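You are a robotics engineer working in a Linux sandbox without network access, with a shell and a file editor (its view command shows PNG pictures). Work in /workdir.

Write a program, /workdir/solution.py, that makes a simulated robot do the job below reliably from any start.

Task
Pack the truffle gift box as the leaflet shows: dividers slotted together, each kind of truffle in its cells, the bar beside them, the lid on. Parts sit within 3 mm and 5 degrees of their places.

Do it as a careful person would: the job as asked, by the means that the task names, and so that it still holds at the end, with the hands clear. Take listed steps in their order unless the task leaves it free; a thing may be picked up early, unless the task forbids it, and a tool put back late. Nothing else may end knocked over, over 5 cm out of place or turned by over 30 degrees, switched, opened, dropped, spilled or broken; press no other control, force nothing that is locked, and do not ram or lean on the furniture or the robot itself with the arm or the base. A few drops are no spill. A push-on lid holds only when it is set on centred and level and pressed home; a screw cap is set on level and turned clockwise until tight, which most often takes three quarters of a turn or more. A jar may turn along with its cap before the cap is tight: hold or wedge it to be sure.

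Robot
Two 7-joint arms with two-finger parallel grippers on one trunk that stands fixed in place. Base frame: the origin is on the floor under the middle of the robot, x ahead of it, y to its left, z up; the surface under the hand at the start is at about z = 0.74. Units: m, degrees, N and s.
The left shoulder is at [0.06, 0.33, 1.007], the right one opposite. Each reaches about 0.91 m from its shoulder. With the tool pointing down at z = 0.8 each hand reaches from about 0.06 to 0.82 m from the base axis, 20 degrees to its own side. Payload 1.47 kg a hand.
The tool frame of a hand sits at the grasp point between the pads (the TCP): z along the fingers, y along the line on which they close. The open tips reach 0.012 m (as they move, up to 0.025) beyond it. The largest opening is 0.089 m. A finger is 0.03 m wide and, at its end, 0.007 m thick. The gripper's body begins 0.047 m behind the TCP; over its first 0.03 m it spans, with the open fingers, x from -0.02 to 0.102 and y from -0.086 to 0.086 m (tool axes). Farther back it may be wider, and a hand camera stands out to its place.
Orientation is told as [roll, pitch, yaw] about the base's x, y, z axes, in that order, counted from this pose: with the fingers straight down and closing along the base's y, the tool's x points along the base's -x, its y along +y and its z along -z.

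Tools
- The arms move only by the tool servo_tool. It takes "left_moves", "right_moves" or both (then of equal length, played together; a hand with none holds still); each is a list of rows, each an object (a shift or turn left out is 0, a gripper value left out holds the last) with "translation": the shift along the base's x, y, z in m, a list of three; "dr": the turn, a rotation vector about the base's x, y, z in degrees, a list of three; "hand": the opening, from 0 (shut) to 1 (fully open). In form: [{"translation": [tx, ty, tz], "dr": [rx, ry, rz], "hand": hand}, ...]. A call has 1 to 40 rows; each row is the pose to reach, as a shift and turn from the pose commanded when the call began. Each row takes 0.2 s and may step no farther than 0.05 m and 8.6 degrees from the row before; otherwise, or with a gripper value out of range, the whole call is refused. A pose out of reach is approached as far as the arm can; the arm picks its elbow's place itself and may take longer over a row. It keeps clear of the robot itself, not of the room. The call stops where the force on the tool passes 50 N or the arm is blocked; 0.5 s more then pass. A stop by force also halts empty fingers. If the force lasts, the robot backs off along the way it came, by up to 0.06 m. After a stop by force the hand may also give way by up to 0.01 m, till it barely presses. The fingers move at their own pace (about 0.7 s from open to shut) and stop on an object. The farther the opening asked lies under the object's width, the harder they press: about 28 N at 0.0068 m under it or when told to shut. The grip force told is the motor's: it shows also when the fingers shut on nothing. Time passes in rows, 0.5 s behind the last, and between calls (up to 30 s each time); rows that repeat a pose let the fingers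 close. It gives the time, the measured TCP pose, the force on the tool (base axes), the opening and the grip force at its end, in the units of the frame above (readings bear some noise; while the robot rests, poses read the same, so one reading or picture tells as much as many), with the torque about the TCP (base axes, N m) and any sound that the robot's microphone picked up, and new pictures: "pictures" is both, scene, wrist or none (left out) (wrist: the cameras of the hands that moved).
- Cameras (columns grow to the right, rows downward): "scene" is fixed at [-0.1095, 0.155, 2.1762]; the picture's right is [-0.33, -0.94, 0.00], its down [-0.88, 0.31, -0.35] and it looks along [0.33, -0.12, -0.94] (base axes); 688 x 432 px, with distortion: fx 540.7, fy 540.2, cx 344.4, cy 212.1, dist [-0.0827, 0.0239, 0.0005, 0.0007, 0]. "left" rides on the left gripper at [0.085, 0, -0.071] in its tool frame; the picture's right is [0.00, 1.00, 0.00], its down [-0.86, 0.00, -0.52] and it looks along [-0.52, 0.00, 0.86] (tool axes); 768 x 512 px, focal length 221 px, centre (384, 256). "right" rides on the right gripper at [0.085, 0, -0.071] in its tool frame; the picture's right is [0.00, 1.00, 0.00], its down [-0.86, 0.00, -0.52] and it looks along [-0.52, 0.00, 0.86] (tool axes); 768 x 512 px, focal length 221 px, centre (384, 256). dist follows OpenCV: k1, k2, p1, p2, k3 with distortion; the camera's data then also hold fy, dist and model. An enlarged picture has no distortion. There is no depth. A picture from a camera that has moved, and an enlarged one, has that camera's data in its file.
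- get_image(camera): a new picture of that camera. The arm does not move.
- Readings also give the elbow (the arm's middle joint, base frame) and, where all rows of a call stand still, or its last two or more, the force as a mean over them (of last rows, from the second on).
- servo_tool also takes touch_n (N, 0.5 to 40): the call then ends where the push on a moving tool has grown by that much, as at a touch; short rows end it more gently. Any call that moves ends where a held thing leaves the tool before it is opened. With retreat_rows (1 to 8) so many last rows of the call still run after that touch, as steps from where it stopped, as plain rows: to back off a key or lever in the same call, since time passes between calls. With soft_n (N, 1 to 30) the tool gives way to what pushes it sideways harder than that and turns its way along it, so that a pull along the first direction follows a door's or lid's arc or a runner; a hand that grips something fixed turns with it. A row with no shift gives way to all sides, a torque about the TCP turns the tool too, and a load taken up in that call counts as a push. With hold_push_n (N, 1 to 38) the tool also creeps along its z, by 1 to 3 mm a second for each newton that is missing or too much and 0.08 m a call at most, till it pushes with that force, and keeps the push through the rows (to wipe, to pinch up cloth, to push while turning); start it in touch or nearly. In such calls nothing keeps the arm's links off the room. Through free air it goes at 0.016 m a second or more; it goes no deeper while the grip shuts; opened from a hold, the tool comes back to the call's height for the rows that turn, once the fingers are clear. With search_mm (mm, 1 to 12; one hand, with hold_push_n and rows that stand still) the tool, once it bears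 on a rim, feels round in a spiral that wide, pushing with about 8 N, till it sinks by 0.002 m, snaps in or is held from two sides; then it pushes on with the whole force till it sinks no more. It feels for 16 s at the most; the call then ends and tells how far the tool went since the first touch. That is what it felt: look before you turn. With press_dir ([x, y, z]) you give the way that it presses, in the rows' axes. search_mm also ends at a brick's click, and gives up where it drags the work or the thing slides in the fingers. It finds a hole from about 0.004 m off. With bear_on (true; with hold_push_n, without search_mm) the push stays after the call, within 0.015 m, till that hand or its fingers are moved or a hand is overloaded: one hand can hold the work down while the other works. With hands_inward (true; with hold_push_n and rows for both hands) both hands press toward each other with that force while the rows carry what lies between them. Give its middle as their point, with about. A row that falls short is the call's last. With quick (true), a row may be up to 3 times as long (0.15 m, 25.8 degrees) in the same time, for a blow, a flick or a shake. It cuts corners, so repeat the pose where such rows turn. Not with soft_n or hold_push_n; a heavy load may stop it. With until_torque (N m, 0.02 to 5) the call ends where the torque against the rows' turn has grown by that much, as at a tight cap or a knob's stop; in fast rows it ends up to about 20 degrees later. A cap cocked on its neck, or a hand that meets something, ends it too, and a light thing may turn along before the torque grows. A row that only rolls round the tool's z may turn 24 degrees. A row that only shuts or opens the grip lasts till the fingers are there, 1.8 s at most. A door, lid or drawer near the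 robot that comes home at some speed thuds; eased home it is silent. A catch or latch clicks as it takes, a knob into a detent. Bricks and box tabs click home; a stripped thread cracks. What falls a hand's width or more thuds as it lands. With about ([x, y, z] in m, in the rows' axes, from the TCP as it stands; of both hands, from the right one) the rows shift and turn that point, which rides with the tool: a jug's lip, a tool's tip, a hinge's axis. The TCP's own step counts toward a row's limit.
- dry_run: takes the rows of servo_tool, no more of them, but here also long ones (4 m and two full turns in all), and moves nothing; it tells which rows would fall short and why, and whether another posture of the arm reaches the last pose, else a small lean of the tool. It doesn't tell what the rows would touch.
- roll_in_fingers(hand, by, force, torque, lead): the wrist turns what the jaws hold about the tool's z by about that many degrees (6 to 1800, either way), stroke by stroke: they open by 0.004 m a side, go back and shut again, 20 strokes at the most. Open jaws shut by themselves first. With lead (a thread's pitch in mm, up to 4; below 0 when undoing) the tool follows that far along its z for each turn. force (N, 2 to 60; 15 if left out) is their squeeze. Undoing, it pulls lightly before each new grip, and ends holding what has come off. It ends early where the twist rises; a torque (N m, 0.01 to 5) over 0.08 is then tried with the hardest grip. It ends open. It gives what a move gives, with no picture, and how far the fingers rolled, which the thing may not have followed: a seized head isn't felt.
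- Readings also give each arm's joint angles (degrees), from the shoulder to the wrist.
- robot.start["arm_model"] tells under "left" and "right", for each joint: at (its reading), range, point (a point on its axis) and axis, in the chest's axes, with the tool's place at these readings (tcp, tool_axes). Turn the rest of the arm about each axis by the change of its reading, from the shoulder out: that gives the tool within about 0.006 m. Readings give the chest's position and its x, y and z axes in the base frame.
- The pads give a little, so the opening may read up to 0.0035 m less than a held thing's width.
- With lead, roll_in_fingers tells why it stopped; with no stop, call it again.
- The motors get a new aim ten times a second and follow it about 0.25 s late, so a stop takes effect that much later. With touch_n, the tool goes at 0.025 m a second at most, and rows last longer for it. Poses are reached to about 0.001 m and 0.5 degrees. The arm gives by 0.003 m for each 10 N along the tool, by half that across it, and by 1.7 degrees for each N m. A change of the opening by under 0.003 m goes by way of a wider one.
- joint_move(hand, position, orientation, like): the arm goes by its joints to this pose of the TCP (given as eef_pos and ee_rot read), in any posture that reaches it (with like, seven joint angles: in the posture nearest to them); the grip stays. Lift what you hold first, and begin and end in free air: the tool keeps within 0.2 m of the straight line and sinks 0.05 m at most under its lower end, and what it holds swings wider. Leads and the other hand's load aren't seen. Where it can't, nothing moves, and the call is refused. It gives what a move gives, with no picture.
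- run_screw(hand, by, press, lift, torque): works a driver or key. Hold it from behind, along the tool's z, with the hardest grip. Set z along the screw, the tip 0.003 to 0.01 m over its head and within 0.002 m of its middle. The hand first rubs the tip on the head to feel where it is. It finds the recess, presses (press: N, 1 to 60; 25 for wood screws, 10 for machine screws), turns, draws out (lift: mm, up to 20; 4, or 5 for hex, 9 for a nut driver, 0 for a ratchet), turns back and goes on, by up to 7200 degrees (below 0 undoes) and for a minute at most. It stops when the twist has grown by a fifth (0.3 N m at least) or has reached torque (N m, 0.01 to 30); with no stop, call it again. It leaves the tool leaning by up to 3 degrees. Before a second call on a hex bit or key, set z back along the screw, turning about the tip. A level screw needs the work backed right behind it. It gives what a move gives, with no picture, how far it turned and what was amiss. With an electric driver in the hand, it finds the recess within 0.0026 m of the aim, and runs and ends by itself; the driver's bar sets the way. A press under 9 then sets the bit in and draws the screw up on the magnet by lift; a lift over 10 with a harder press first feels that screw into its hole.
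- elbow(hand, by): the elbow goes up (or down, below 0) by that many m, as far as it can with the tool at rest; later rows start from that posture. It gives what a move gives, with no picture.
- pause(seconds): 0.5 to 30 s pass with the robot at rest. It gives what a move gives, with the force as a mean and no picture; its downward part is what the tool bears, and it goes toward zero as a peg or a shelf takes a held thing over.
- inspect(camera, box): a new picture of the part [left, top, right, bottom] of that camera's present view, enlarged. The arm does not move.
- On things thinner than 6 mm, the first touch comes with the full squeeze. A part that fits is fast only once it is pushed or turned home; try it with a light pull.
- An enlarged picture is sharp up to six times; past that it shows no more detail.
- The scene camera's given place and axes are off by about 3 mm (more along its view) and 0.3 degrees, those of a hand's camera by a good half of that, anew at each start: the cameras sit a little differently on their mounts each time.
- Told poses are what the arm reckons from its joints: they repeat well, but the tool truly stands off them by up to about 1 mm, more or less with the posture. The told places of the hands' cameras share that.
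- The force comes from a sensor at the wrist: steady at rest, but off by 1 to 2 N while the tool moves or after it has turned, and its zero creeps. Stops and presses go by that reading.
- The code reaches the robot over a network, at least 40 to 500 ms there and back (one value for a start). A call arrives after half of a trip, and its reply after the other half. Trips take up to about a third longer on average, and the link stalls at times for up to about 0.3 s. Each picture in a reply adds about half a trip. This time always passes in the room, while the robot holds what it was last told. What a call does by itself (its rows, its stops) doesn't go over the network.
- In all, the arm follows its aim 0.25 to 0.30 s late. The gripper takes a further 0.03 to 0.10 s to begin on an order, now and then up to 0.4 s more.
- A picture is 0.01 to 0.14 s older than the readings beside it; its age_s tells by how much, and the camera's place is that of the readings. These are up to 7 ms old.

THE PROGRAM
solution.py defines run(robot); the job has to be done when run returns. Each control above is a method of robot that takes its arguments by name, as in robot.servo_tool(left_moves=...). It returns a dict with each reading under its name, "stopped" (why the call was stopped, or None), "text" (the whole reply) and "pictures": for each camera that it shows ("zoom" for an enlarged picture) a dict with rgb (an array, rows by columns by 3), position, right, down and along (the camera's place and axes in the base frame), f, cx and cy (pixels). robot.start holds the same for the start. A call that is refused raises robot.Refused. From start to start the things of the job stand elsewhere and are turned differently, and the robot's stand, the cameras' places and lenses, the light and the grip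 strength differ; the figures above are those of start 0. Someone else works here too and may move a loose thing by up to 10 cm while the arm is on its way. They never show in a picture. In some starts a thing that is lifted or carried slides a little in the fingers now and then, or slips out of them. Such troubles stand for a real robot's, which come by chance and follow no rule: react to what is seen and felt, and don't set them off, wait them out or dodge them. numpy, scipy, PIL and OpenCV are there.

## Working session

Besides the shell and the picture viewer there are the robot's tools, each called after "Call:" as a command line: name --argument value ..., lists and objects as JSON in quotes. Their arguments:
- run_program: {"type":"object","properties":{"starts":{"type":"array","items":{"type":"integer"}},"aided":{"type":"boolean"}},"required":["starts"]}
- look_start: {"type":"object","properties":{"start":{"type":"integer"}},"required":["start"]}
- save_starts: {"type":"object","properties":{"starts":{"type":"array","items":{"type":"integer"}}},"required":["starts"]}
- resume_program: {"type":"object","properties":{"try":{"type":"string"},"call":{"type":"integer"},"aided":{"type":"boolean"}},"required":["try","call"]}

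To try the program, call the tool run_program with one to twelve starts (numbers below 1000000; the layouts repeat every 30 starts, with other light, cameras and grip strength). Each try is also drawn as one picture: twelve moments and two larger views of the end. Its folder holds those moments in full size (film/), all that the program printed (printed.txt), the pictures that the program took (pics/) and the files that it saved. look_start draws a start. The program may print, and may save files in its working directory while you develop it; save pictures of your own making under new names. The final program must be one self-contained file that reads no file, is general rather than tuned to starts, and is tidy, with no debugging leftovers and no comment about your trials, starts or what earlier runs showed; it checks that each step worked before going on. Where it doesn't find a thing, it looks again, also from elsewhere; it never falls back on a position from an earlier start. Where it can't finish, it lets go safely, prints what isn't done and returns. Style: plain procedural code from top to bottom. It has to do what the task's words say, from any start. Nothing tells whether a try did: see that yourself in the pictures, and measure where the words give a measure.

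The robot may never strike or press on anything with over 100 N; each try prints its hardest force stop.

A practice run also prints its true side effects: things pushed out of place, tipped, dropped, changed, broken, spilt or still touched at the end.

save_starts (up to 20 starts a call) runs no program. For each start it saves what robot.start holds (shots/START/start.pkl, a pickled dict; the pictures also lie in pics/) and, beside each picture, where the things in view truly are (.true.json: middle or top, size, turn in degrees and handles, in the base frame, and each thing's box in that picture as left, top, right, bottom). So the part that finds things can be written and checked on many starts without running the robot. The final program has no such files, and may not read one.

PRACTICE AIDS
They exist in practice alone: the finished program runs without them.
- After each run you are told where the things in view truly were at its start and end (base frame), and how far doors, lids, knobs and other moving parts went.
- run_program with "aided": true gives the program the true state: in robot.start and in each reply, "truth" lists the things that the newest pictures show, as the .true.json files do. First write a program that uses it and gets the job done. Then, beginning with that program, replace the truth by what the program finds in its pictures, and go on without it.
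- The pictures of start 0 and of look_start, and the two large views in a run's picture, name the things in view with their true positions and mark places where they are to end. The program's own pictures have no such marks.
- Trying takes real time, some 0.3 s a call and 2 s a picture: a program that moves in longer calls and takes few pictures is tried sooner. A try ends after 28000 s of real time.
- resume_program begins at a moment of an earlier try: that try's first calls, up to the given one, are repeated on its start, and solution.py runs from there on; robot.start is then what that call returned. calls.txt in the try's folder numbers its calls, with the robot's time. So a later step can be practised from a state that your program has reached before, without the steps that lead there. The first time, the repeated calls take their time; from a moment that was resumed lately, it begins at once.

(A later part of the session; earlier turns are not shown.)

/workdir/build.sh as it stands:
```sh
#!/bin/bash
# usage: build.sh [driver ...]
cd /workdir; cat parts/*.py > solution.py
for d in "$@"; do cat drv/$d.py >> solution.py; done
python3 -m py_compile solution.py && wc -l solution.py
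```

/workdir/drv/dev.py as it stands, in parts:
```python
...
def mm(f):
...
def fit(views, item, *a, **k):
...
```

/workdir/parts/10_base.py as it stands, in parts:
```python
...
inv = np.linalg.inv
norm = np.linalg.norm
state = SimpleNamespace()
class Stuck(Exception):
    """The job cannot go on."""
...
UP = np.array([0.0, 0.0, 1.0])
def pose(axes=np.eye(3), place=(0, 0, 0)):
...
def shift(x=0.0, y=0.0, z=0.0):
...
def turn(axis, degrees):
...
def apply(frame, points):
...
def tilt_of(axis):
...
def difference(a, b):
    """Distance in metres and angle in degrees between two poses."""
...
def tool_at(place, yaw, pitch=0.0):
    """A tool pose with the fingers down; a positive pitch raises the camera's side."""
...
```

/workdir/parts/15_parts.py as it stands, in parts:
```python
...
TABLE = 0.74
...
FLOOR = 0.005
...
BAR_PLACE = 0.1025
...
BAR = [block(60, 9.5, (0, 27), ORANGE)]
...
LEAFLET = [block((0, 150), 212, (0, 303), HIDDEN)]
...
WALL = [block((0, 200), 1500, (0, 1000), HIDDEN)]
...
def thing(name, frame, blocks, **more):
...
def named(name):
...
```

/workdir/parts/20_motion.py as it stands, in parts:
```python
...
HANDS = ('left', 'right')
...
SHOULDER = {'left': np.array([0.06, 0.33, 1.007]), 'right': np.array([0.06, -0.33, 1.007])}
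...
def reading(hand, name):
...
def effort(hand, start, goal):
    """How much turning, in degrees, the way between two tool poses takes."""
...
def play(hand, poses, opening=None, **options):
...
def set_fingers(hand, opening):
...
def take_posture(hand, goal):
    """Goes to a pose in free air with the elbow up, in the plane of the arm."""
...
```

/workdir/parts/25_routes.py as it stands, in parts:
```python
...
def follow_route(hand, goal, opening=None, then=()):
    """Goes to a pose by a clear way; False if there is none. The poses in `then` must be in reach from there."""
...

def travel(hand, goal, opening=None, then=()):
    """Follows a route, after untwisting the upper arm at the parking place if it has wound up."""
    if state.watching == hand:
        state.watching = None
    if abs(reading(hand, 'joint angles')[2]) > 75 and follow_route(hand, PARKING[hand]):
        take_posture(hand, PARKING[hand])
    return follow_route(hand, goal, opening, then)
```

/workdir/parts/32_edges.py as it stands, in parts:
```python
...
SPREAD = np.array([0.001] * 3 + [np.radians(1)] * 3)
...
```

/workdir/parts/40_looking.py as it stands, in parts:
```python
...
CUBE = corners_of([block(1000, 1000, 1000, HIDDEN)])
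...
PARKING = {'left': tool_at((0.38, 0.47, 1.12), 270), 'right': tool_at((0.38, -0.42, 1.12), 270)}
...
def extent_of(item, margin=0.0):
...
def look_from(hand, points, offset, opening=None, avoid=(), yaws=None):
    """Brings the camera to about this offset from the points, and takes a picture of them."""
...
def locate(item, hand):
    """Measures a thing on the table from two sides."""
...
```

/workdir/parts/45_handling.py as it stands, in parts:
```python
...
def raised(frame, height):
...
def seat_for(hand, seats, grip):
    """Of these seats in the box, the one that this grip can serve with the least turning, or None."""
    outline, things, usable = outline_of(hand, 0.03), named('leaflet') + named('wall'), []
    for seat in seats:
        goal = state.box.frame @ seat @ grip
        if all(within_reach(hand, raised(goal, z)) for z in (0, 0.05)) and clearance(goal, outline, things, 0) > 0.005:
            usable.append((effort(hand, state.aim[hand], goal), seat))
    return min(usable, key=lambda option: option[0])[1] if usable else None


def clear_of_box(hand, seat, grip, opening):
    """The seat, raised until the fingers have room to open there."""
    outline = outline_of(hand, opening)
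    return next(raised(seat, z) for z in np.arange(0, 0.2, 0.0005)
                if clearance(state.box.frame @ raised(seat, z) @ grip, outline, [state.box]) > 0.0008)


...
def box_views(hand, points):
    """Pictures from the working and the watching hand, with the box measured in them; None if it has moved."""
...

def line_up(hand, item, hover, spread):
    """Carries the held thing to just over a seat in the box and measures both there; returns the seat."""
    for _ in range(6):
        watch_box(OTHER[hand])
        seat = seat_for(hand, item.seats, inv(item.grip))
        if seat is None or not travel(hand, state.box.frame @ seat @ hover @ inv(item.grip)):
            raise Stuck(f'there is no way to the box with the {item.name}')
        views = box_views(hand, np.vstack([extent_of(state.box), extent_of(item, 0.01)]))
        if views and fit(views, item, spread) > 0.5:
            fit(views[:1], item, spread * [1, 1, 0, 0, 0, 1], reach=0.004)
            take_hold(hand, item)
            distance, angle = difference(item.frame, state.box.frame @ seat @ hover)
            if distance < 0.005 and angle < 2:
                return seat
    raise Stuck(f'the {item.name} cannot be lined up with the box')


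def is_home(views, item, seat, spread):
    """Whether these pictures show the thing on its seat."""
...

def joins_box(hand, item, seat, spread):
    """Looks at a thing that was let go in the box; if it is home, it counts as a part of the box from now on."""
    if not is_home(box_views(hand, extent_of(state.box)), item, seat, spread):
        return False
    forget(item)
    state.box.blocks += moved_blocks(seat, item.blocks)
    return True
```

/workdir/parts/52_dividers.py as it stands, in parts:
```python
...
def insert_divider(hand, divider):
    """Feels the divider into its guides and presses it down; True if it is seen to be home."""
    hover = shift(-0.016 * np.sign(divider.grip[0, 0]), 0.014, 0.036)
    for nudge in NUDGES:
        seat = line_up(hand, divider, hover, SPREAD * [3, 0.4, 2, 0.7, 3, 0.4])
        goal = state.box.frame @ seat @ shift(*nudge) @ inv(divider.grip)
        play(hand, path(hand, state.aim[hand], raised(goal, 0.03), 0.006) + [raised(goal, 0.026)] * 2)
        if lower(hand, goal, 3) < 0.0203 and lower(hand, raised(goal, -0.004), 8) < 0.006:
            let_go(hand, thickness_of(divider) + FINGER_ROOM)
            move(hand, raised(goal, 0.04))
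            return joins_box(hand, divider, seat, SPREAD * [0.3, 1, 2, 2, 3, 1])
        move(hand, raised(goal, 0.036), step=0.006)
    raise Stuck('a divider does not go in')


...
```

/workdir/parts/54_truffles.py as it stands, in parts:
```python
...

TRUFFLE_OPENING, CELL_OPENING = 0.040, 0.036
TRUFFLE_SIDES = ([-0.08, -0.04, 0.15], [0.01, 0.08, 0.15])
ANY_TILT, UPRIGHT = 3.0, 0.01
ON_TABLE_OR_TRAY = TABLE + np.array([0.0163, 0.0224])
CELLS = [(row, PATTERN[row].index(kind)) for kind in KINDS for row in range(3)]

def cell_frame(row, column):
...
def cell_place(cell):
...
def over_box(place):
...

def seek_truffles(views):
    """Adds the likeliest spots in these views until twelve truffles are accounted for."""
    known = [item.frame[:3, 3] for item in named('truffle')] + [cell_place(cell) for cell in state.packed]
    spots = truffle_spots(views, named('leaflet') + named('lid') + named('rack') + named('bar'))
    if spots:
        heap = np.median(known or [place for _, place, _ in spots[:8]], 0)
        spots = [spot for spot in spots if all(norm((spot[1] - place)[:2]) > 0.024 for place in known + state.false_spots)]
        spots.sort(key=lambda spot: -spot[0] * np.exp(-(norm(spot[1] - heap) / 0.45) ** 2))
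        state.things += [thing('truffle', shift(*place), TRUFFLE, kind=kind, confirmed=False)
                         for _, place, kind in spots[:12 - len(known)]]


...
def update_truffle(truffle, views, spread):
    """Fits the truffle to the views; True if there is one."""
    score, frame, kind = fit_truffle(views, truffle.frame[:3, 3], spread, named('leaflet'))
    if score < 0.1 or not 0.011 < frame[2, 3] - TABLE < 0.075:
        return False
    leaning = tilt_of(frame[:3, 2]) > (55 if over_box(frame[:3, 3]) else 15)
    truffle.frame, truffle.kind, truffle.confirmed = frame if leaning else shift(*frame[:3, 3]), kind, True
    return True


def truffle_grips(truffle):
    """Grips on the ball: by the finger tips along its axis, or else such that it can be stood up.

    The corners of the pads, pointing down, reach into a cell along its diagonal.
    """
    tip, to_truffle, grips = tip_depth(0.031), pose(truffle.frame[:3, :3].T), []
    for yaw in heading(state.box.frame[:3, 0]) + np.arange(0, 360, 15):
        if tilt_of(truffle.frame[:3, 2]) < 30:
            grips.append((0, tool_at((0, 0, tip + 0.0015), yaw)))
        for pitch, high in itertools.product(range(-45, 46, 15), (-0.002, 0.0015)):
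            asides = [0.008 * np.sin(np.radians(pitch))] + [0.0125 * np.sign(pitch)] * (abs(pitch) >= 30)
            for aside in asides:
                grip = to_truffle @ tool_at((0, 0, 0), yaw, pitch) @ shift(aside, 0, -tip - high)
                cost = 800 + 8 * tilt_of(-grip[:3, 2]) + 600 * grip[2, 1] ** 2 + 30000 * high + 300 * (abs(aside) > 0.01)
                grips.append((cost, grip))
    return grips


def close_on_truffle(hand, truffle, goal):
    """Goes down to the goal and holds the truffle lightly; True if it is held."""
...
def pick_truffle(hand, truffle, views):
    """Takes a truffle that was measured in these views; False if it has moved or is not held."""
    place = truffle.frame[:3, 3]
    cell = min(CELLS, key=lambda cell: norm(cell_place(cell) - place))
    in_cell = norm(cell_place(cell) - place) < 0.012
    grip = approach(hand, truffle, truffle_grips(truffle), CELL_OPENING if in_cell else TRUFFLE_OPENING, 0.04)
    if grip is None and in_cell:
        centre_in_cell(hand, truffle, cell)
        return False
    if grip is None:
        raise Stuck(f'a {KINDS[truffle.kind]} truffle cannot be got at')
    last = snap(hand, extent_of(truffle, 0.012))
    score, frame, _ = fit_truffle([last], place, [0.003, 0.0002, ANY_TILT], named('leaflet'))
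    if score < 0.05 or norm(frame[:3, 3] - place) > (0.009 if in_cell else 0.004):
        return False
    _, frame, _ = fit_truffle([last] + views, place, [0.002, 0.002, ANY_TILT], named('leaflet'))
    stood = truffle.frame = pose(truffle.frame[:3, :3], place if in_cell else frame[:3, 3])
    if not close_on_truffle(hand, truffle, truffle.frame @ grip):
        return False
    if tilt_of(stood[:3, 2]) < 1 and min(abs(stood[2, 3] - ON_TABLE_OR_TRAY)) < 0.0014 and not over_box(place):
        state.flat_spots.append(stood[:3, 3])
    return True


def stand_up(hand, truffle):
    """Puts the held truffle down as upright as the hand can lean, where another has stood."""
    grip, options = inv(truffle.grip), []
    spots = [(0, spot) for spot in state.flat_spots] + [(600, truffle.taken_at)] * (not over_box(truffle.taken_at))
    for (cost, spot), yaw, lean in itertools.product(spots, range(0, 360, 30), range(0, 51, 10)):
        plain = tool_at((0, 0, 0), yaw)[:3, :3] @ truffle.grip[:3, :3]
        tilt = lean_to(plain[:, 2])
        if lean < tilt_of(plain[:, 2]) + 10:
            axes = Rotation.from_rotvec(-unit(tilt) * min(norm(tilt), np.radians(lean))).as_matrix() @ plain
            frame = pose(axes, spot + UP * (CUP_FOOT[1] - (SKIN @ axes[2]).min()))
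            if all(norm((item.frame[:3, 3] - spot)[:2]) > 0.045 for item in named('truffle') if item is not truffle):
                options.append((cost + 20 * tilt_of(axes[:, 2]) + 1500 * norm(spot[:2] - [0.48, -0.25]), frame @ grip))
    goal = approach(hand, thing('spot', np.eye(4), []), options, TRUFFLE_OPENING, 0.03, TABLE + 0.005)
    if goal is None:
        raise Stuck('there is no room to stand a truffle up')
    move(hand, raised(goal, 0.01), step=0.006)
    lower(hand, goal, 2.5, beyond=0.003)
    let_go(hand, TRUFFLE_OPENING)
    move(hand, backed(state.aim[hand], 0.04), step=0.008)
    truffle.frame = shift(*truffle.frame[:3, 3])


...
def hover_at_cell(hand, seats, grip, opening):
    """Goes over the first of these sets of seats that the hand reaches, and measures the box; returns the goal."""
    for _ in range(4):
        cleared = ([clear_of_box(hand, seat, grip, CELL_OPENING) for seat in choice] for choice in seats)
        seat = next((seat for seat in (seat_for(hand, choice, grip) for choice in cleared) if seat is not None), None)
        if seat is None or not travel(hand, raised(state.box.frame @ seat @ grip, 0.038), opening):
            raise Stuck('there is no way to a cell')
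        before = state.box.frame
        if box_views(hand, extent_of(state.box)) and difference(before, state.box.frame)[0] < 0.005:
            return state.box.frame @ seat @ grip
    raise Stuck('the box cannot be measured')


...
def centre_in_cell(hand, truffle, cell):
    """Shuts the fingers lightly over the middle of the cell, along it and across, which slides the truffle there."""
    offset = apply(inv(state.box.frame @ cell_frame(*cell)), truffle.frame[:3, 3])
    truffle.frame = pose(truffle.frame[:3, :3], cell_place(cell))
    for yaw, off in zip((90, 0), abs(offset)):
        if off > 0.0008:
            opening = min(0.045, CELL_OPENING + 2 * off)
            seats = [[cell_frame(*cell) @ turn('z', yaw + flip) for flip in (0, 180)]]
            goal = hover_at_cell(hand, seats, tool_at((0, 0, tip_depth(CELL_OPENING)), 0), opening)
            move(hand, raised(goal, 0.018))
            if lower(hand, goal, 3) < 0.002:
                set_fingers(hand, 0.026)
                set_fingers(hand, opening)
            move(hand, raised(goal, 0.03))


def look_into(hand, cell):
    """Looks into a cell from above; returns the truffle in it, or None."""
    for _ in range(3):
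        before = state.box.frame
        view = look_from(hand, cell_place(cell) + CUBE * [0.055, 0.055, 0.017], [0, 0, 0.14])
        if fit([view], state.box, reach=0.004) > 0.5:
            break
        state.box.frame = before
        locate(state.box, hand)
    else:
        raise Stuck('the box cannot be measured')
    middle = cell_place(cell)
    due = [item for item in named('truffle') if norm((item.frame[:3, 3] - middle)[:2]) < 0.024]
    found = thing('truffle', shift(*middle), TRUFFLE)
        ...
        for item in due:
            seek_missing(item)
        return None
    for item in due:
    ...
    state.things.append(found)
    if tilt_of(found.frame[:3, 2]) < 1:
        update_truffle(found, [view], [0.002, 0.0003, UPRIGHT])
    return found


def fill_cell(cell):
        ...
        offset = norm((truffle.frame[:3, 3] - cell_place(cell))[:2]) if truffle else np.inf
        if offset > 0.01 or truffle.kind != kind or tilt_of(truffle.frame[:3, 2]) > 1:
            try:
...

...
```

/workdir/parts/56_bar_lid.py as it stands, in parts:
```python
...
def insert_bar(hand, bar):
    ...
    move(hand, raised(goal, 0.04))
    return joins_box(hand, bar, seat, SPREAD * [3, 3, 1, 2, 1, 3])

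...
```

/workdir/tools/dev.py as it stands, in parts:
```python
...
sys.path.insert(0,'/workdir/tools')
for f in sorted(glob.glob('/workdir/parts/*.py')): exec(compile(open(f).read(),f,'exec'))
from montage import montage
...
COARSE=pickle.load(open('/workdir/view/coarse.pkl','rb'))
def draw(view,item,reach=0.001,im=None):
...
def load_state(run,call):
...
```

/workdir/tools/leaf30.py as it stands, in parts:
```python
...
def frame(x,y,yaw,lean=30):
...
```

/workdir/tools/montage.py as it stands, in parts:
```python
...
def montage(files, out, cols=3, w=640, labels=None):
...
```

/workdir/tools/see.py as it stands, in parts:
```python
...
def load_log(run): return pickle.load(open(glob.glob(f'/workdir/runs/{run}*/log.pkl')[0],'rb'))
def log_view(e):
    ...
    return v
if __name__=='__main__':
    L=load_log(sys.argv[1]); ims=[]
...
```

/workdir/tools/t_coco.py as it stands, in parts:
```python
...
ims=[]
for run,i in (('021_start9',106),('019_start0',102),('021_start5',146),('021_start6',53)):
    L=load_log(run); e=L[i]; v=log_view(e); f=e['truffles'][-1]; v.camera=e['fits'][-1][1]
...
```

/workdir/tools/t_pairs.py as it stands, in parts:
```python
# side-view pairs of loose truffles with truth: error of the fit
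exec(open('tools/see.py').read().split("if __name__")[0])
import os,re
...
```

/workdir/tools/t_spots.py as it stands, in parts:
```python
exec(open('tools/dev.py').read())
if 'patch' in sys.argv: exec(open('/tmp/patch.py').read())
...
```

View /workdir/view/a.png

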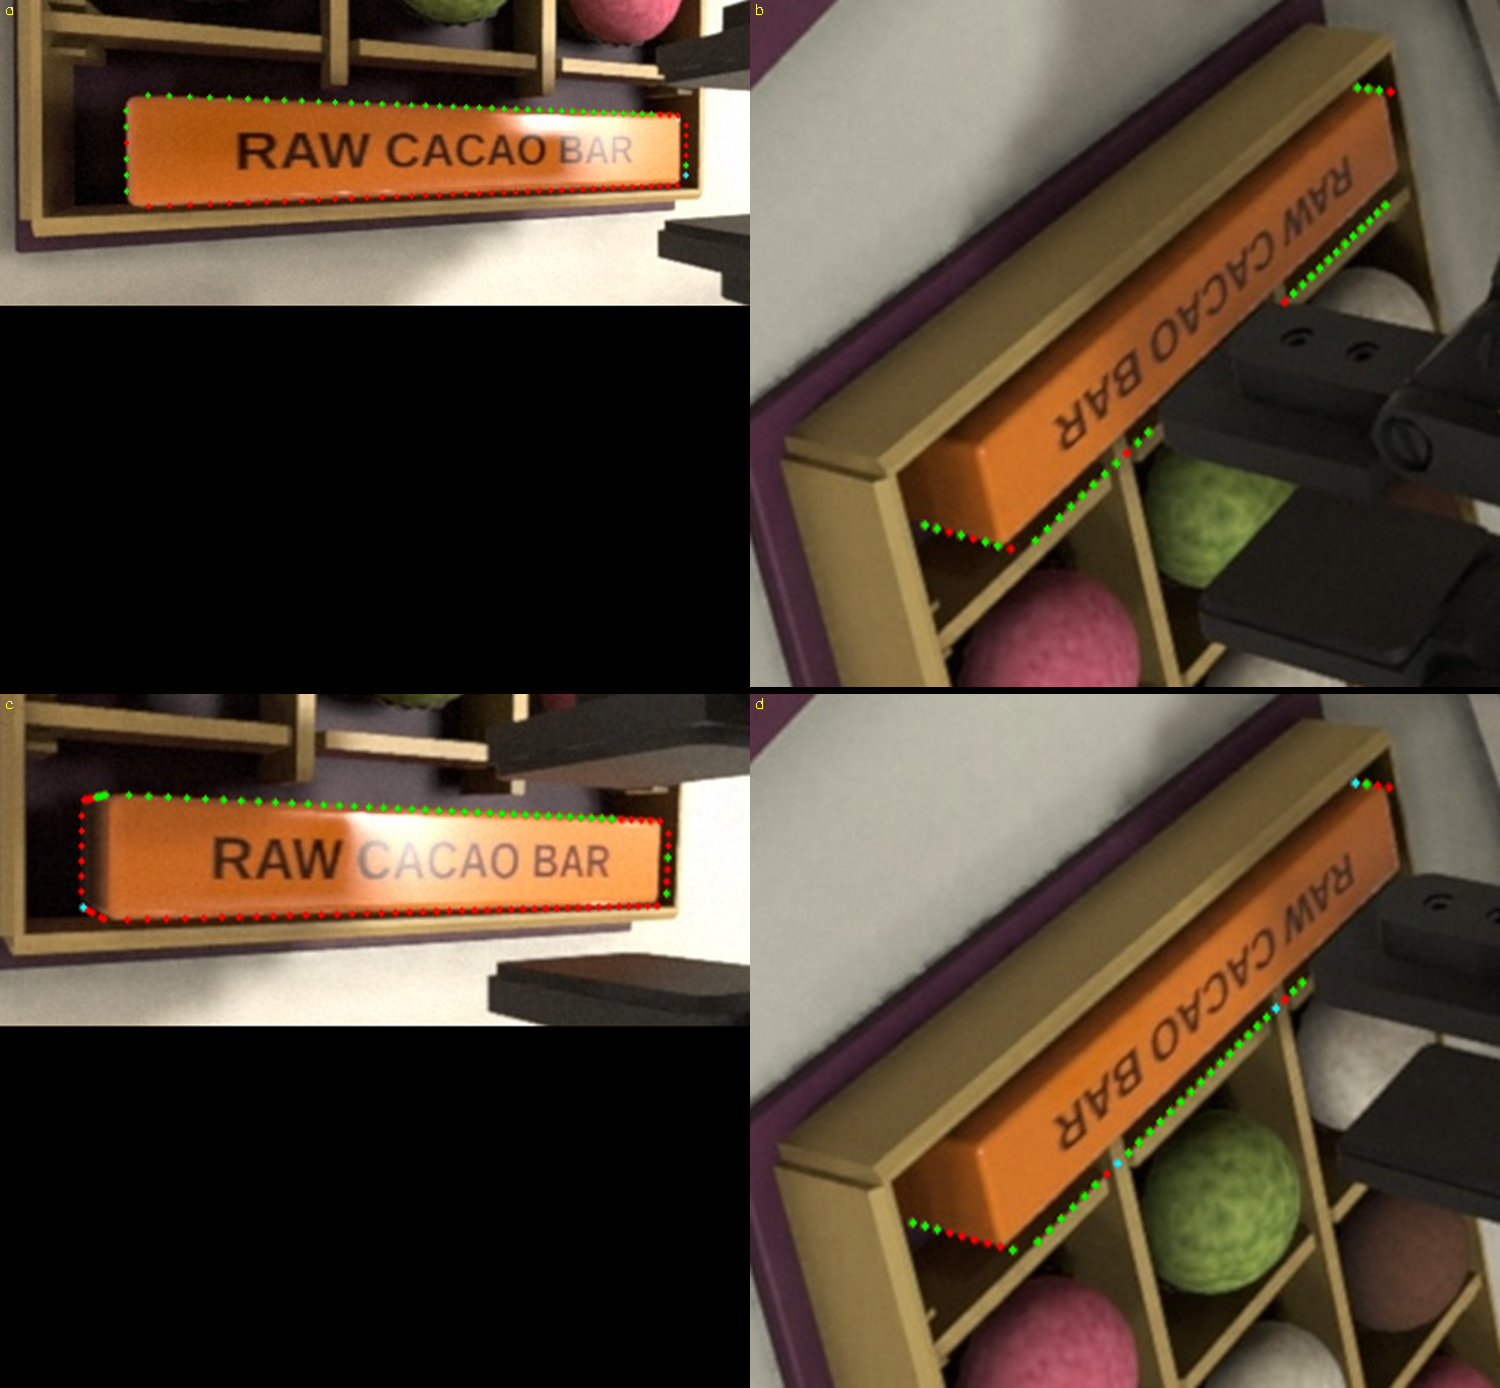

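```bash
cd /workdir && cat > /tmp/t.py <<'EOF'
exec(open('tools/see.py').read().split("if __name__")[0])
state.mount={h:np.eye(4) for h in HANDS}
for run in ('022_start5','022_start7','021_start3','019_start0','019_start3'):
  L=load_log(run)
  for i,e in enumerate(L[:-1]):
    F=e.get('fits',[])
    if len(F)>=2 and F[0][0]['name']=='box' and F[-1][0]['name']=='bar' and F[-1][0]['frame'][2,3]<0.752 and L[i+1]['call']==e['call']+1 and len(L[i+1].get('fits',[]))>=2:
        out=[]
        for n,reach in ((1,0.008),(1,0.004),(2,0.004)):
            V=[log_view(L[i+k]) for k in range(n)]
            for k,v in enumerate(V): v.camera=L[i+k]['fits'][0][1]
            box=SimpleNamespace(**F[0][0]); state.things=[box]; bar=SimpleNamespace(**F[-1][0])
            seat=min([box.frame@shift(BAR_PLACE,0,FLOOR)@turn('z',y) for y in (90,-90)],key=lambda s:difference(s,bar.frame)[1]); bar.frame=seat
            q=fit(V,bar,SPREAD*[3,3,0,0,0,3],reach); out.append('%.2f %s'%(q,mm(inv(seat)@bar.frame).replace(' 0.0','').replace(' -0.0','')))
        print(run,i,*out)
EOF
python3 /tmp/t.py
```

```text
022_start5 142 0.72 (0.1 0.5 | 0.1) 0.70 (0.1 0.5 | 0.1) 0.63 (0.0 0.4 |)
022_start5 159 0.43 (-0.9 -0.4 | -0.5) 0.46 (-0.9 -0.4 | -0.5) 0.40 (1.1 -0.4 | -0.4)
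022_start5 171 0.45 (-1.5 -0.3 |) 0.34 (0.1 -0.3 |) 0.40 (0.3 -0.4 | 0.1)
022_start5 183 0.48 (-2.0 | 0.2) 0.43 (-1.2 | 0.2) 0.50 (-0.0 -0.1 | 0.3)
022_start5 200 0.51 (0.9 -0.3 | -0.3) 0.42 (-0.4 -0.3 | -0.2) 0.44 (-1.2 -0.3 | -0.1)
022_start7 190 0.63 (-0.1 -0.1 | 0.7) 0.60 (-0.1 -0.1 | 0.7) 0.74 (-0.1 -0.1 | 0.6)
021_start3 183 0.59 (0.5 -0.1 | 0.2) 0.59 (0.5 -0.1 | 0.2) 0.71 (0.5 -0.1 | 0.2)
019_start0 192 0.55 (0.3 0.6 | 0.5) 0.51 (0.5 0.7 | 0.6) 0.64 (-1.0 0.6 | 0.5)
```

```bash
cd /workdir && grep "colour bar" runs/022_start5/notes.txt | cut -c1-100; cat > /tmp/t.py <<'EOF'
exec(open('tools/see.py').read().split("if __name__")[0])
state.mount={h:np.eye(4) for h in HANDS}
L=load_log('022_start5'); ims=[]
for i in (147,152,164,176,188,193):
    v=log_view(L[i]); box=named('box')[0]; state.things=[box]; qb=fit([v],box)
    bar=thing('bar',None,BAR); seat=box.frame@shift(BAR_PLACE,0,FLOOR)@turn('z',90); out=[]
    for d in ([0,0],[0.003,0.002],[-0.003,-0.002]):
        bar.frame=seat@shift(*d); q=fit([v],bar,SPREAD*[3,3,0,0,0,3],0.004); out.append('%.2f %s'%(q,mm(inv(seat)@bar.frame).replace(' 0.0','').replace(' -0.0','')))
    print(i,'%.2f'%qb,apply(inv(seat),v.camera[:3,3]).round(2),*out); ims.append(draw(v,bar,0.0005))
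montage(ims,'view/a.png',3,500,list('abcdef'))
EOF
python3 /tmp/t.py
```

```text
 612  983.0   colour bar [144, 145] 0.72 (421.1 134.5 743.2 | 14.4 -3.1 -13.2)
 621  992.8   colour bar [146, 147, 148] 0.80 (414.0 129.3 780.1 | 174.5 -19.6 0.0)
 634 1015.7   colour bar [149, 150] 0.65 (418.7 127.4 768.7 | 20.0 174.5 24.2)
 649 1048.0   colour bar [151, 152, 153] 0.84 (416.2 124.8 745.9 | -6.9 0.3 -12.8)
 686 1109.4   colour bar [161, 162] 0.69 (421.2 131.1 742.8 | 15.1 -2.8 -13.3)
 701 1139.8   colour bar [163, 164, 165] 0.82 (416.2 123.0 746.2 | -4.7 0.7 -13.1)
 738 1199.9   colour bar [173, 174] 0.64 (420.2 128.8 742.0 | 15.5 -1.9 -12.8)
 753 1230.3   colour bar [175, 176, 177] 0.85 (414.8 120.3 746.3 | -5.0 0.7 -12.5)
 790 1292.0   colour bar [185, 186] 0.70 (419.1 127.8 742.1 | 15.5 -1.9 -12.2)
 805 1322.4   colour bar [187, 188, 189] 0.77 (412.2 122.2 779.4 | 174.7 -18.6 0.3)
 824 1361.8   colour bar [190, 191] 0.69 (418.7 127.8 742.6 | 15.3 -2.5 -12.4)
 839 1392.4   colour bar [192, 193, 194] 0.80 (414.0 119.6 746.2 | -4.6 0.5 -12.8)
147 0.57 [-0.  -0.   0.2] 0.93 (1.0 0.3 | 0.2) 0.93 (1.0 0.3 | 0.2) 0.93 (1.0 0.3 | 0.2)
152 0.61 [-0.  -0.   0.2] 0.93 (1.2 1.2 |) 0.89 (1.2 1.2 |) 0.91 (1.2 1.2 |)
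164 0.57 [-0.  -0.   0.2] 0.92 (0.6 0.3 | -0.3) 0.92 (0.6 0.3 | -0.3) 0.92 (0.6 0.3 | -0.3)
176 0.56 [-0.  -0.   0.2] 1.00 (1.5 0.2 | 0.2) 1.00 (1.5 0.2 | 0.2) 1.00 (1.5 0.2 | 0.2)
188 0.48 [-0.  -0.   0.2] 0.97 (1.7 -0.1 | 0.4) 0.97 (1.7 -0.1 | 0.4) 0.97 (1.7 -0.1 | 0.4)
193 0.48 [-0.  -0.   0.2] 0.95 (2.2 -0.4 | -0.5) 0.96 (2.3 -0.4 | -0.5) 0.83 (-3.0 -0.4 | -0.5)
```

View /workdir/view/a.png

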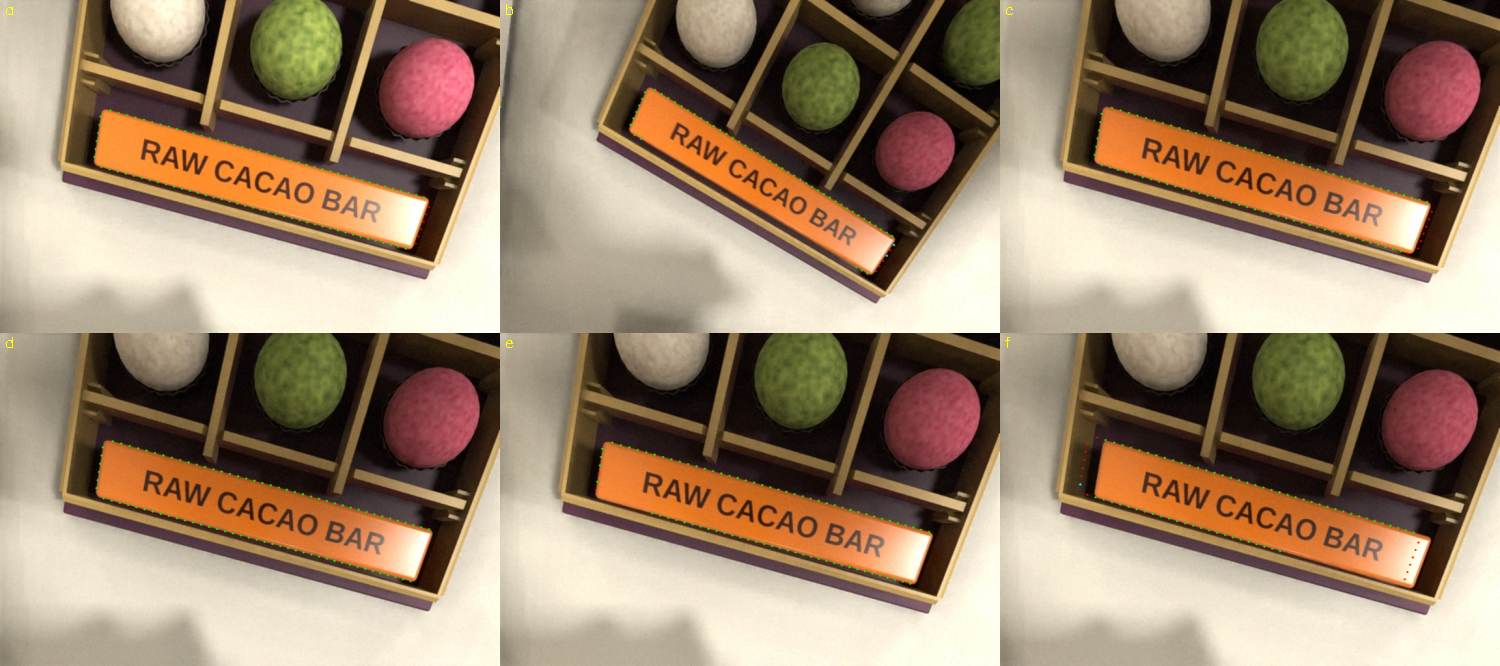

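```bash
cd /workdir && awk '$1>=495 && $1<=625' runs/022_start7/notes.txt | grep -v "set_fingers\|dry:" | cut -c1-150; awk '$1>=675 && $1<=700' runs/022_start7/notes.txt | grep -v "dry:" | cut -c1-150; grep -h "look_into" runs/022_start7/notes.txt runs/022_start5/notes.txt | grep -v None | awk '{print $4,$5,$6,$7,$8,$9,$10,$11}' | tr '\n' ';' | cut -c1-2500
```

```text
 497  791.0   fit box [114] 0.81 (0.3 0.8 0.0 | -0.0 0.0 -0.0)
 497  791.0   truffle [114] pistachio 0.75 [525.2  35.3 762.6] [-1.  -0.3 -0. ] tilt 16
 497  791.0   truffle [114] pistachio 0.74 [525.   35.3 762.6] [-0.2  0.1  0. ] tilt 0
 497  791.0     look_into right (1, 3) pistachio [ 0.3 -1.1 -0. ] tilt 0
 497  791.0 > fill_cell (2,0)
 500  794.6   fit box [115] 0.73 (-0.7 -0.9 -0.6 | 0.2 0.1 0.0)
 500  794.6   truffle [115] cocoa -0.72 [489.6 204.5 761.4] [ 3.2 18.2  0. ] tilt 29
 500  794.6     look_into right (2, 0) None
 506  803.2   truffle [116, 117] pistachio 0.75 [ 712.2 -300.5  756.5] [ 1.2 -1.5 -3.5] tilt 30
 508  806.4     approach -> (5.1 2.2 22.1 | -47.2 -171.5 18.3)
 509  806.4   truffle [118] pistachio 0.85 [ 712.8 -300.5  756.5] [ 0.6 -0.   0.1] tilt 5
 509  806.4   truffle [118, 116, 117] pistachio 0.80 [ 712.2 -300.4  756.9] [-0.   0.   0.4] tilt 7
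 511  811.3     lower -> -0.0006 F [0.1 0.5 0.2] w 0.04 0.0
 513  814.5 !! > stand_up right truffle
 515  818.0     approach -> (469.8 -272.6 784.2 | -46.0 -171.8 18.3)
 517  819.8   STOP stopped in row 4 (right hand): the force on the tool changed
 517  821.4     lower -> 0.0040 F [-0.1 -0.2  0.3] w 0.0319 10.4
 525  830.2   truffle [119, 120] coconut -0.79 [ 475.9 -280.4  744. ] [ 10.7  -6.3 -22.6] tilt 161
 525  830.2 !! > seek_missing truffle
 537  849.0   truffle [123, 124] raspberry 0.75 [ 555.5 -330.4  762.8] [-2.5  1.6  2.8] tilt 6
 543  857.8   truffle [125, 126] raspberry 0.79 [ 501.  -377.3  760.3] [-3.  -0.3  0.3] tilt 16
 549  866.6   truffle [127, 128] raspberry 0.71 [ 765.  -358.3  756.8] [ 0.  -2.3 -3.2] tilt 4
 555  875.2   truffle [129, 130] pistachio 0.79 [ 409.7 -262.1  756. ] [-4.3  0.9 -4. ] tilt 147
 557  879.5     approach -> (20.2 3.7 -10.7 | -108.3 -17.3 139.5)
 558  879.5   truffle [131] pistachio 0.78 [ 407.9 -263.3  756.1] [-1.7 -1.2  0. ] tilt 143
 558  879.5   truffle [131, 129, 130] pistachio 0.78 [ 409.4 -262.3  755.8] [-0.3 -0.2 -0.2] tilt 148
 560  884.4     lower -> -0.0004 F [0.5 0.2 0.1] w 0.04 0.1
 562  887.6 !! > stand_up right truffle
 564  892.0     approach -> (481.8 -267.5 778.1 | 160.6 43.0 -60.3)
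 566  893.8   STOP stopped in row 5 (right hand): the force on the tool changed
 566  895.6     lower -> -0.0002 F [-0.3  0.4  0. ] w 0.0325 10.6
 574  908.1   truffle [132, 133] pistachio 0.47 [ 438.  -272.9  759.3] [-26.7   1.9  -5.3] tilt 164
 576  912.6     approach -> (-5.2 -16.1 -15.7 | -57.0 -40.0 -92.5)
 577  912.6   truffle [134] pistachio 0.72 [ 436.8 -269.7  759. ] [-1.2  3.2 -0.3] tilt 176
 577  912.6   truffle [134, 132, 133] pistachio 0.73 [ 433.5 -274.8  756.3] [-4.5 -1.9 -3. ] tilt 177
 579  917.5     lower -> 0.0008 F [0.2 0.2 0. ] w 0.0395 0.1
 581  920.6 !! > stand_up right truffle
 583  925.5     approach -> (455.1 -293.6 774.4 | -123.7 -71.4 -55.8)
 585  927.5   STOP stopped in row 5 (right hand): the force on the tool changed
 585  929.4     lower -> -0.0000 F [-0.1 -0.4  0.1] w 0.0333 11.5
 593  939.6   truffle [135, 136] pistachio 0.79 [ 461.4 -275.7  762.6] [-3.9 -1.6 -1. ] tilt 71
 595  944.9     approach -> (-6.3 -13.5 17.6 | -140.3 -78.4 -28.7)
 596  944.9   truffle [137] pistachio 0.71 [ 460.4 -276.   762.6] [-1.  -0.3  0. ] tilt 94
 596  944.9   truffle [137, 135, 136] pistachio 0.76 [ 461.2 -275.6  762.8] [-0.2  0.1  0.2] tilt 71
 598  950.1     lower -> 0.0001 F [ 0.2  0.  -0.1] w 0.04 0.0
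 600  953.3 !! > stand_up right truffle
 602  957.1     approach -> (459.2 -288.6 780.6 | -139.2 -80.3 -28.2)
 604  958.9   STOP stopped in row 5 (right hand): the force on the tool changed
 604  960.6     lower -> 0.0012 F [ 0.   0.1 -0.5] w 0.0316 9.0
 612  970.5   truffle [138, 139] pistachio 0.72 [ 465.3 -274.3  762.5] [ 0.4 -0.1 -1.3] tilt 8
 614  973.6     approach -> (0.0 0.0 25.9 | 52.5 172.2 0.0)
 615  973.6   truffle [140] pistachio 0.73 [ 465.6 -274.   762.4] [ 0.4  0.4 -0. ] tilt 6
 615  973.6   truffle [140, 138, 139] pistachio 0.73 [ 465.4 -274.2  762.4] [ 0.2  0.1 -0.1] tilt 7
 617  978.5     lower -> 0.0001 F [ 0.3 -0.3  0.3] w 0.04 0.1
 620  983.9 > set_in_cell right (2,0)
 623  988.7   fit box [141] 0.89 (0.6 0.4 0.6 | -0.2 0.1 -0.0)
 625  993.4     lower -> 0.0001 F [-0.1  0.1 -0.1] w 0.0308 17.4
 677 1067.6   truffle [152, 153] raspberry 0.75 [ 765.4 -358.5  756.6] [ 0.4 -0.2 -0.2] tilt 10
 679 1070.7     approach -> (0.0 0.0 25.9 | 51.7 172.4 0.0)
 680 1070.7   truffle [154] raspberry 0.71 [ 765.  -358.   756.5] [-0.4  0.6 -0. ] tilt 6
 680 1070.7   truffle [154, 152, 153] raspberry 0.73 [ 765.5 -358.4  756.2] [ 0.   0.1 -0.4] tilt 7
 682 1075.6     lower -> -0.0000 F [-0.3 -0.1  0.1] w 0.0395 0.0
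 683 1077.0     set_fingers -> 0.0316 F [-0.3 -0.2 -0.2] w 0.0316 8.3
 684 1078.8 !! DROPPED truffle (765.3 -358.3 768.7 | -0.0 0.0 0.0)
 684 1078.8 !! > seek_missing truffle
 686 1078.8 !!   STOP stopped in row 1 (right hand): the held thing left the tool;
 697 1094.0   fit box [157] 0.86 (0.3 -1.1 0.0 | -0.0 0.1 -0.0)
 697 1094.0   truffle [157] cocoa 0.05 [582.6 179.  761.4] [45.5 -3.3 -0.4] tilt 40
 697 1094.0     look_into left (1, 0) None
left (0, 0) cocoa [-0.4 0.6 -0.2] tilt;right (1, 1) cocoa [-0.6 -0.6 0. ];right (2, 2) cocoa [-0.8 0.4 0. ];right (0, 1) coconut [-2.7 -0.4 -0.1] tilt;right (0, 1) coconut [-1.9 -0.4 0. ];right (0, 1) coconut [-2.1 -0.2 -0.1] tilt;right (1, 2) coconut [-1.5 -1. -0.1] tilt;right (1, 2) coconut [-0.6 0.6 -0.1] tilt;right (2, 3) coconut [ 0.2 -0.4 -0.1];right (0, 2) pistachio [ 1.4 -1.3 0.1];right (0, 2) pistachio [ 0.1 -0. 0.1];right (1, 3) pistachio [ 0.3 -1.1 -0.;right (2, 0) pistachio [-0.2 0.5 0.1] tilt;right (0, 3) raspberry [-0.5 1.5 0. ];right (0, 3) raspberry [-0.7 0.5 0. ];right (1, 0) raspberry [1.1 0.6 0.1] tilt;right (2, 1) raspberry [-4.1 -3.5 0.1] tilt;right (2, 1) raspberry [-0.7 1.1 -0.1] tilt;left (0, 0) cocoa [-0.4 0.9 -0.3] tilt;right (1, 1) cocoa [-0.7 0.2 -0.1] tilt;right (2, 2) cocoa [ 1.7 0.6 -0.1];right (0, 1) coconut [-1.9 -0.1 -0. ];right (1, 2) coconut [-0.3 1.3 -0. ];right (2, 3) coconut [ 0.2 -0.7 -0.1];right (0, 2) pistachio [0.2 0.1 0. ];right (1, 3) pistachio [ 0.5 -0.3 -0.1];right (2, 0) pistachio [-0.5 0.3 0.1] tilt;right (0, 3) raspberry [-0.4 0.8 -0. ];left (1, 0) raspberry [ 0.6 0.8 -0.;right (2, 1) raspberry [-0.7 0.7 0. ];right (0, 0) cocoa [ 0.8 0.2 -0.1];right (1, 1) cocoa [-1.3 0.7 -0. ];right (2, 2) cocoa [ 0.6 0.2 -0.1];right (0, 1) coconut [ 1. 0.6 -0.1];right (1, 2) coconut [-0.1 0.4 0.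 ];right (2, 3) coconut [ 0.8 -0.1 -0.;right (0, 2) pistachio [ 0.1 0.5 -0.1];right (1, 3) pistachio [-0.2 0.9 -0. ];right (2, 0) pistachio [ 0.5 -0.2 0.1];right (0, 3) raspberry [ 0.5 0.2 -0.1];right (1, 0) raspberry [-0.9 0.7 0.1] tilt;right (2, 1) raspberry [ 0. -0.1 0.2];right (0, 0) cocoa [ 0.1 -0.5 -0.2];right (1, 1) cocoa [-1.7 1.1 0.1] tilt;right (2, 2) cocoa [0.1 0.3 0.1] tilt;right (0, 1) coconut [ 1.1 0.6 -0.2];right (1, 2) coconut [-0.3 0.8 0.1] tilt;right (2, 3) coconut [ 0.3 0.2 -0.;right (0, 2) pistachio [ 0.2 0.5 -0.1];right (1, 3) pistachio [-0.6 0.6 0.1] tilt;right (2, 0) pistachio [ 0.5 -0.2 0.1];right (0, 3) raspberry [ 0.5 0.2 -0.1];right (1, 0) raspberry [-0.8 0.9 0. ];right (2, 1) raspberry [ 0.2 -0.1 0.1];
```

```bash
cd /workdir && python3 - <<'EOF'
def sub(p,a,b):
    p='/workdir/parts/'+p; s=open(p).read(); assert s.count(a)==1,(p,a,s.count(a)); open(p,'w').write(s.replace(a,b))
sub('54_truffles.py',"""    leaning = tilt_of(frame[:3, 2]) > (55 if over_box(frame[:3, 3]) else 15)
    truffle.frame, truffle.kind, truffle.confirmed = frame if leaning else shift(*frame[:3, 3]), kind, True
""","""    truffle.frame = frame if tilt_of(frame[:3, 2]) > TIPPING else shift(*frame[:3, 3])
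    truffle.kind, truffle.confirmed = kind, True
""")
sub('54_truffles.py',"ANY_TILT, UPRIGHT = 3.0, 0.01\n","ANY_TILT, UPRIGHT = 3.0, 0.01\nTIPPING, LYING = 50, 75\n")
sub('54_truffles.py',"TRUFFLE_OPENING, CELL_OPENING = 0.040, 0.036","TRUFFLE_OPENING, CELL_OPENING = 0.040, 0.0355")
sub('54_truffles.py',"        if tilt_of(truffle.frame[:3, 2]) < 30:\n","        if stands(truffle):\n")
sub('54_truffles.py',"def seek_truffles(views):","def stands(truffle):\n    return tilt_of(truffle.frame[:3, 2]) < TIPPING\n\n\ndef seek_truffles(views):")
sub('54_truffles.py',"""    stood = truffle.frame = pose(truffle.frame[:3, :3], place if in_cell else frame[:3, 3])
    if not close_on_truffle(hand, truffle, truffle.frame @ grip):
        return False
    if tilt_of(stood[:3, 2]) < 1 and min(abs(stood[2, 3] - ON_TABLE_OR_TRAY)) < 0.0014 and not over_box(place):
        state.flat_spots.append(stood[:3, 3])
    return True
""","""    truffle.frame = pose(truffle.frame[:3, :3], place if in_cell else frame[:3, 3])
    if stands(truffle) and min(abs(frame[2, 3] - ON_TABLE_OR_TRAY)) < 0.0014 and not over_box(place):
        state.flat_spots.append(frame[:3, 3])
    return close_on_truffle(hand, truffle, truffle.frame @ grip)
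""")
sub('54_truffles.py',"""                options.append((cost + 20 * tilt_of(axes[:, 2]) + 1500 * norm(spot[:2] - [0.48, -0.25]), frame @ grip))
""","""                left = tilt_of(axes[:, 2])
                askew = 20 * left if left < 35 else 1000 + 6 * max(0, left - LYING) + 4 * lean
                options.append((cost + askew + 1500 * norm(spot[:2] - [0.48, -0.25]), frame @ grip))
""")
sub('54_truffles.py',"""raised(state.box.frame @ seat @ grip, 0.038), opening):""","""raised(state.box.frame @ seat @ grip, 0.038), opening,
                                      then=[state.box.frame @ seat @ grip]):""")
sub('54_truffles.py',"""            seats = [[cell_frame(*cell) @ turn('z', yaw + flip) for flip in (0, 180)]]
""","""            seats = [[cell_frame(*cell) @ turn('z', yaw + askew + flip) for flip in (0, 180)]
                     for askew in (0, 15, -15, 30, -30)]
""")
sub('54_truffles.py',"""                set_fingers(hand, 0.026)
                set_fingers(hand, opening)
""","""                set_fingers(hand, set_fingers(hand, 0.026) + 0.0035)
""")
sub('54_truffles.py',"""    for _ in range(3):
        before = state.box.frame
        view = look_from(hand, cell_place(cell) + CUBE * [0.055, 0.055, 0.017], [0, 0, 0.14])
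        if fit([view], state.box, reach=0.004) > 0.5:
            break
        state.box.frame = before
        locate(state.box, hand)
    else:
        raise Stuck('the box cannot be measured')
    middle = cell_place(cell)
""","""    view = view_from_above(hand, apply(cell_frame(*cell), CUBE * [0.055, 0.055, 0.017]), 0.14)
    middle = cell_place(cell)
""")
sub('54_truffles.py',"    if tilt_of(found.frame[:3, 2]) < 1:\n","    if stands(found):\n")
sub('54_truffles.py',"tilt_of(truffle.frame[:3, 2]) > 1:","not stands(truffle):")
sub('45_handling.py',"usable.append((effort(hand, state.aim[hand], goal), seat))","usable.append((effort(hand, state.aim[hand], goal) + 200000 * seat[2, 3], seat))")
sub('45_handling.py','"""Of these seats in the box, the one that this grip can serve with the least turning, or None."""','"""Of these seats in the box, the lowest that this grip can serve, with the least turning; or None."""')
sub('45_handling.py',"[state.box]) > 0.0008)","[state.box]) > 0.0013)")
sub('45_handling.py',"def line_up(",'''def view_from_above(hand, points, height):
    """A picture from straight above these points of the box, with the box measured in it."""
    for _ in range(3):
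        before = state.box.frame
        view = look_from(hand, apply(before, points), height * UP)
        if fit([view], state.box, reach=0.004) > 0.45:
            return view
        state.box.frame = before
        locate(state.box, hand)
    raise Stuck('the box cannot be measured')


def line_up(''')
sub('45_handling.py','''def joins_box(hand, item, seat, spread):
    """Looks at a thing that was let go in the box; if it is home, it counts as a part of the box from now on."""
    if not is_home(box_views(hand, extent_of(state.box)), item, seat, spread):''','''def joins_box(views, item, seat, spread):
    """Whether a thing that was let go in the box is home; if so, it counts as a part of the box from now on."""
    if not is_home(views, item, seat, spread):''')
sub('52_dividers.py',"joins_box(hand, divider,","joins_box(box_views(hand, extent_of(state.box)), divider,")
sub('56_bar_lid.py',"    return joins_box(hand, bar, seat, SPREAD * [3, 3, 1, 2, 1, 3])","    view = view_from_above(hand, apply(seat, CUBE * [0.085, 0.085, 0.027]), 0.22)\n    return joins_box([view], bar, seat, SPREAD * [3, 3, 0, 0, 0, 3])")
sub('25_routes.py','''    """Follows a route, after untwisting the upper arm at the parking place if it has wound up."""
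    if state.watching == hand:
        state.watching = None
    if abs(reading(hand, 'joint angles')[2]) > 75 and follow_route(hand, PARKING[hand]):
        take_posture(hand, PARKING[hand])
''','''    """Follows a route, after untwisting the arm if its upper part has wound up or its wrist has flipped."""
    if state.watching == hand:
        state.watching = None
    joints = reading(hand, 'joint angles')
    if abs(joints[2]) > 75 or abs(joints[4]) > 100 or joints[5] < 0:
        untwist(hand)
''')
sub('25_routes.py','def travel(','''def untwist(hand):
    """Brings the hand to the parking place, unturned if it cannot turn, and gives the arm its plain posture there."""
    if not follow_route(hand, PARKING[hand]):
        start = state.aim[hand]
        way = np.linspace(0, 1, 30)[:, None] * (PARKING[hand][:3, 3] - start[:3, 3] - 0.12 * UP)
        play(hand, [shift(z=z) @ start for z in np.linspace(0, 0.12, 6)] + [shift(*step + 0.12 * UP) @ start for step in way])
    if state.aim[hand][2, 3] > TABLE + 0.3:
        take_posture(hand, PARKING[hand])


def travel(''')
EOF
cat > /tmp/t.py <<'EOF'
exec(open('tools/dev.py').read())
load_state('022_start4',176)
full=state.box.blocks
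for s in range(30):
    c=COARSE[s]; state.box.frame=c['box']
    state.things=[thing('leaflet',c['leaf'][:,:]if 0 else shift(*c['leaf'][:3,3])@turn('y',30),LEAFLET),thing('wall',shift(*c['leaf'][:3,3])@shift(0.2),WALL),state.box]
    txt=''
    for cell in CELLS:
        d={h:norm((cell_place(cell)-SHOULDER[h])[:2]) for h in HANDS}; hand='right' if d['right']<0.7 else min(d,key=d.get)
        grip=tool_at((0,0,0.028),0)
        for yaw in (0,90):
            ok=[a for a in (0,15,-15,30,-30) if seat_for(hand,[cell_frame(*cell)@turn('z',yaw+a+f) for f in (0,180)],grip) is not None]
            if not ok or ok[0]: txt+=' %s%s/%d:%s'%(hand[0],cell,yaw,ok[:1])
    if txt: print(s,txt.replace(', ',''))
EOF
python3 /tmp/t.py
```

```text
(no output)
```

```bash
cd /workdir && ./build.sh dev
```

```text
1898 solution.py
```

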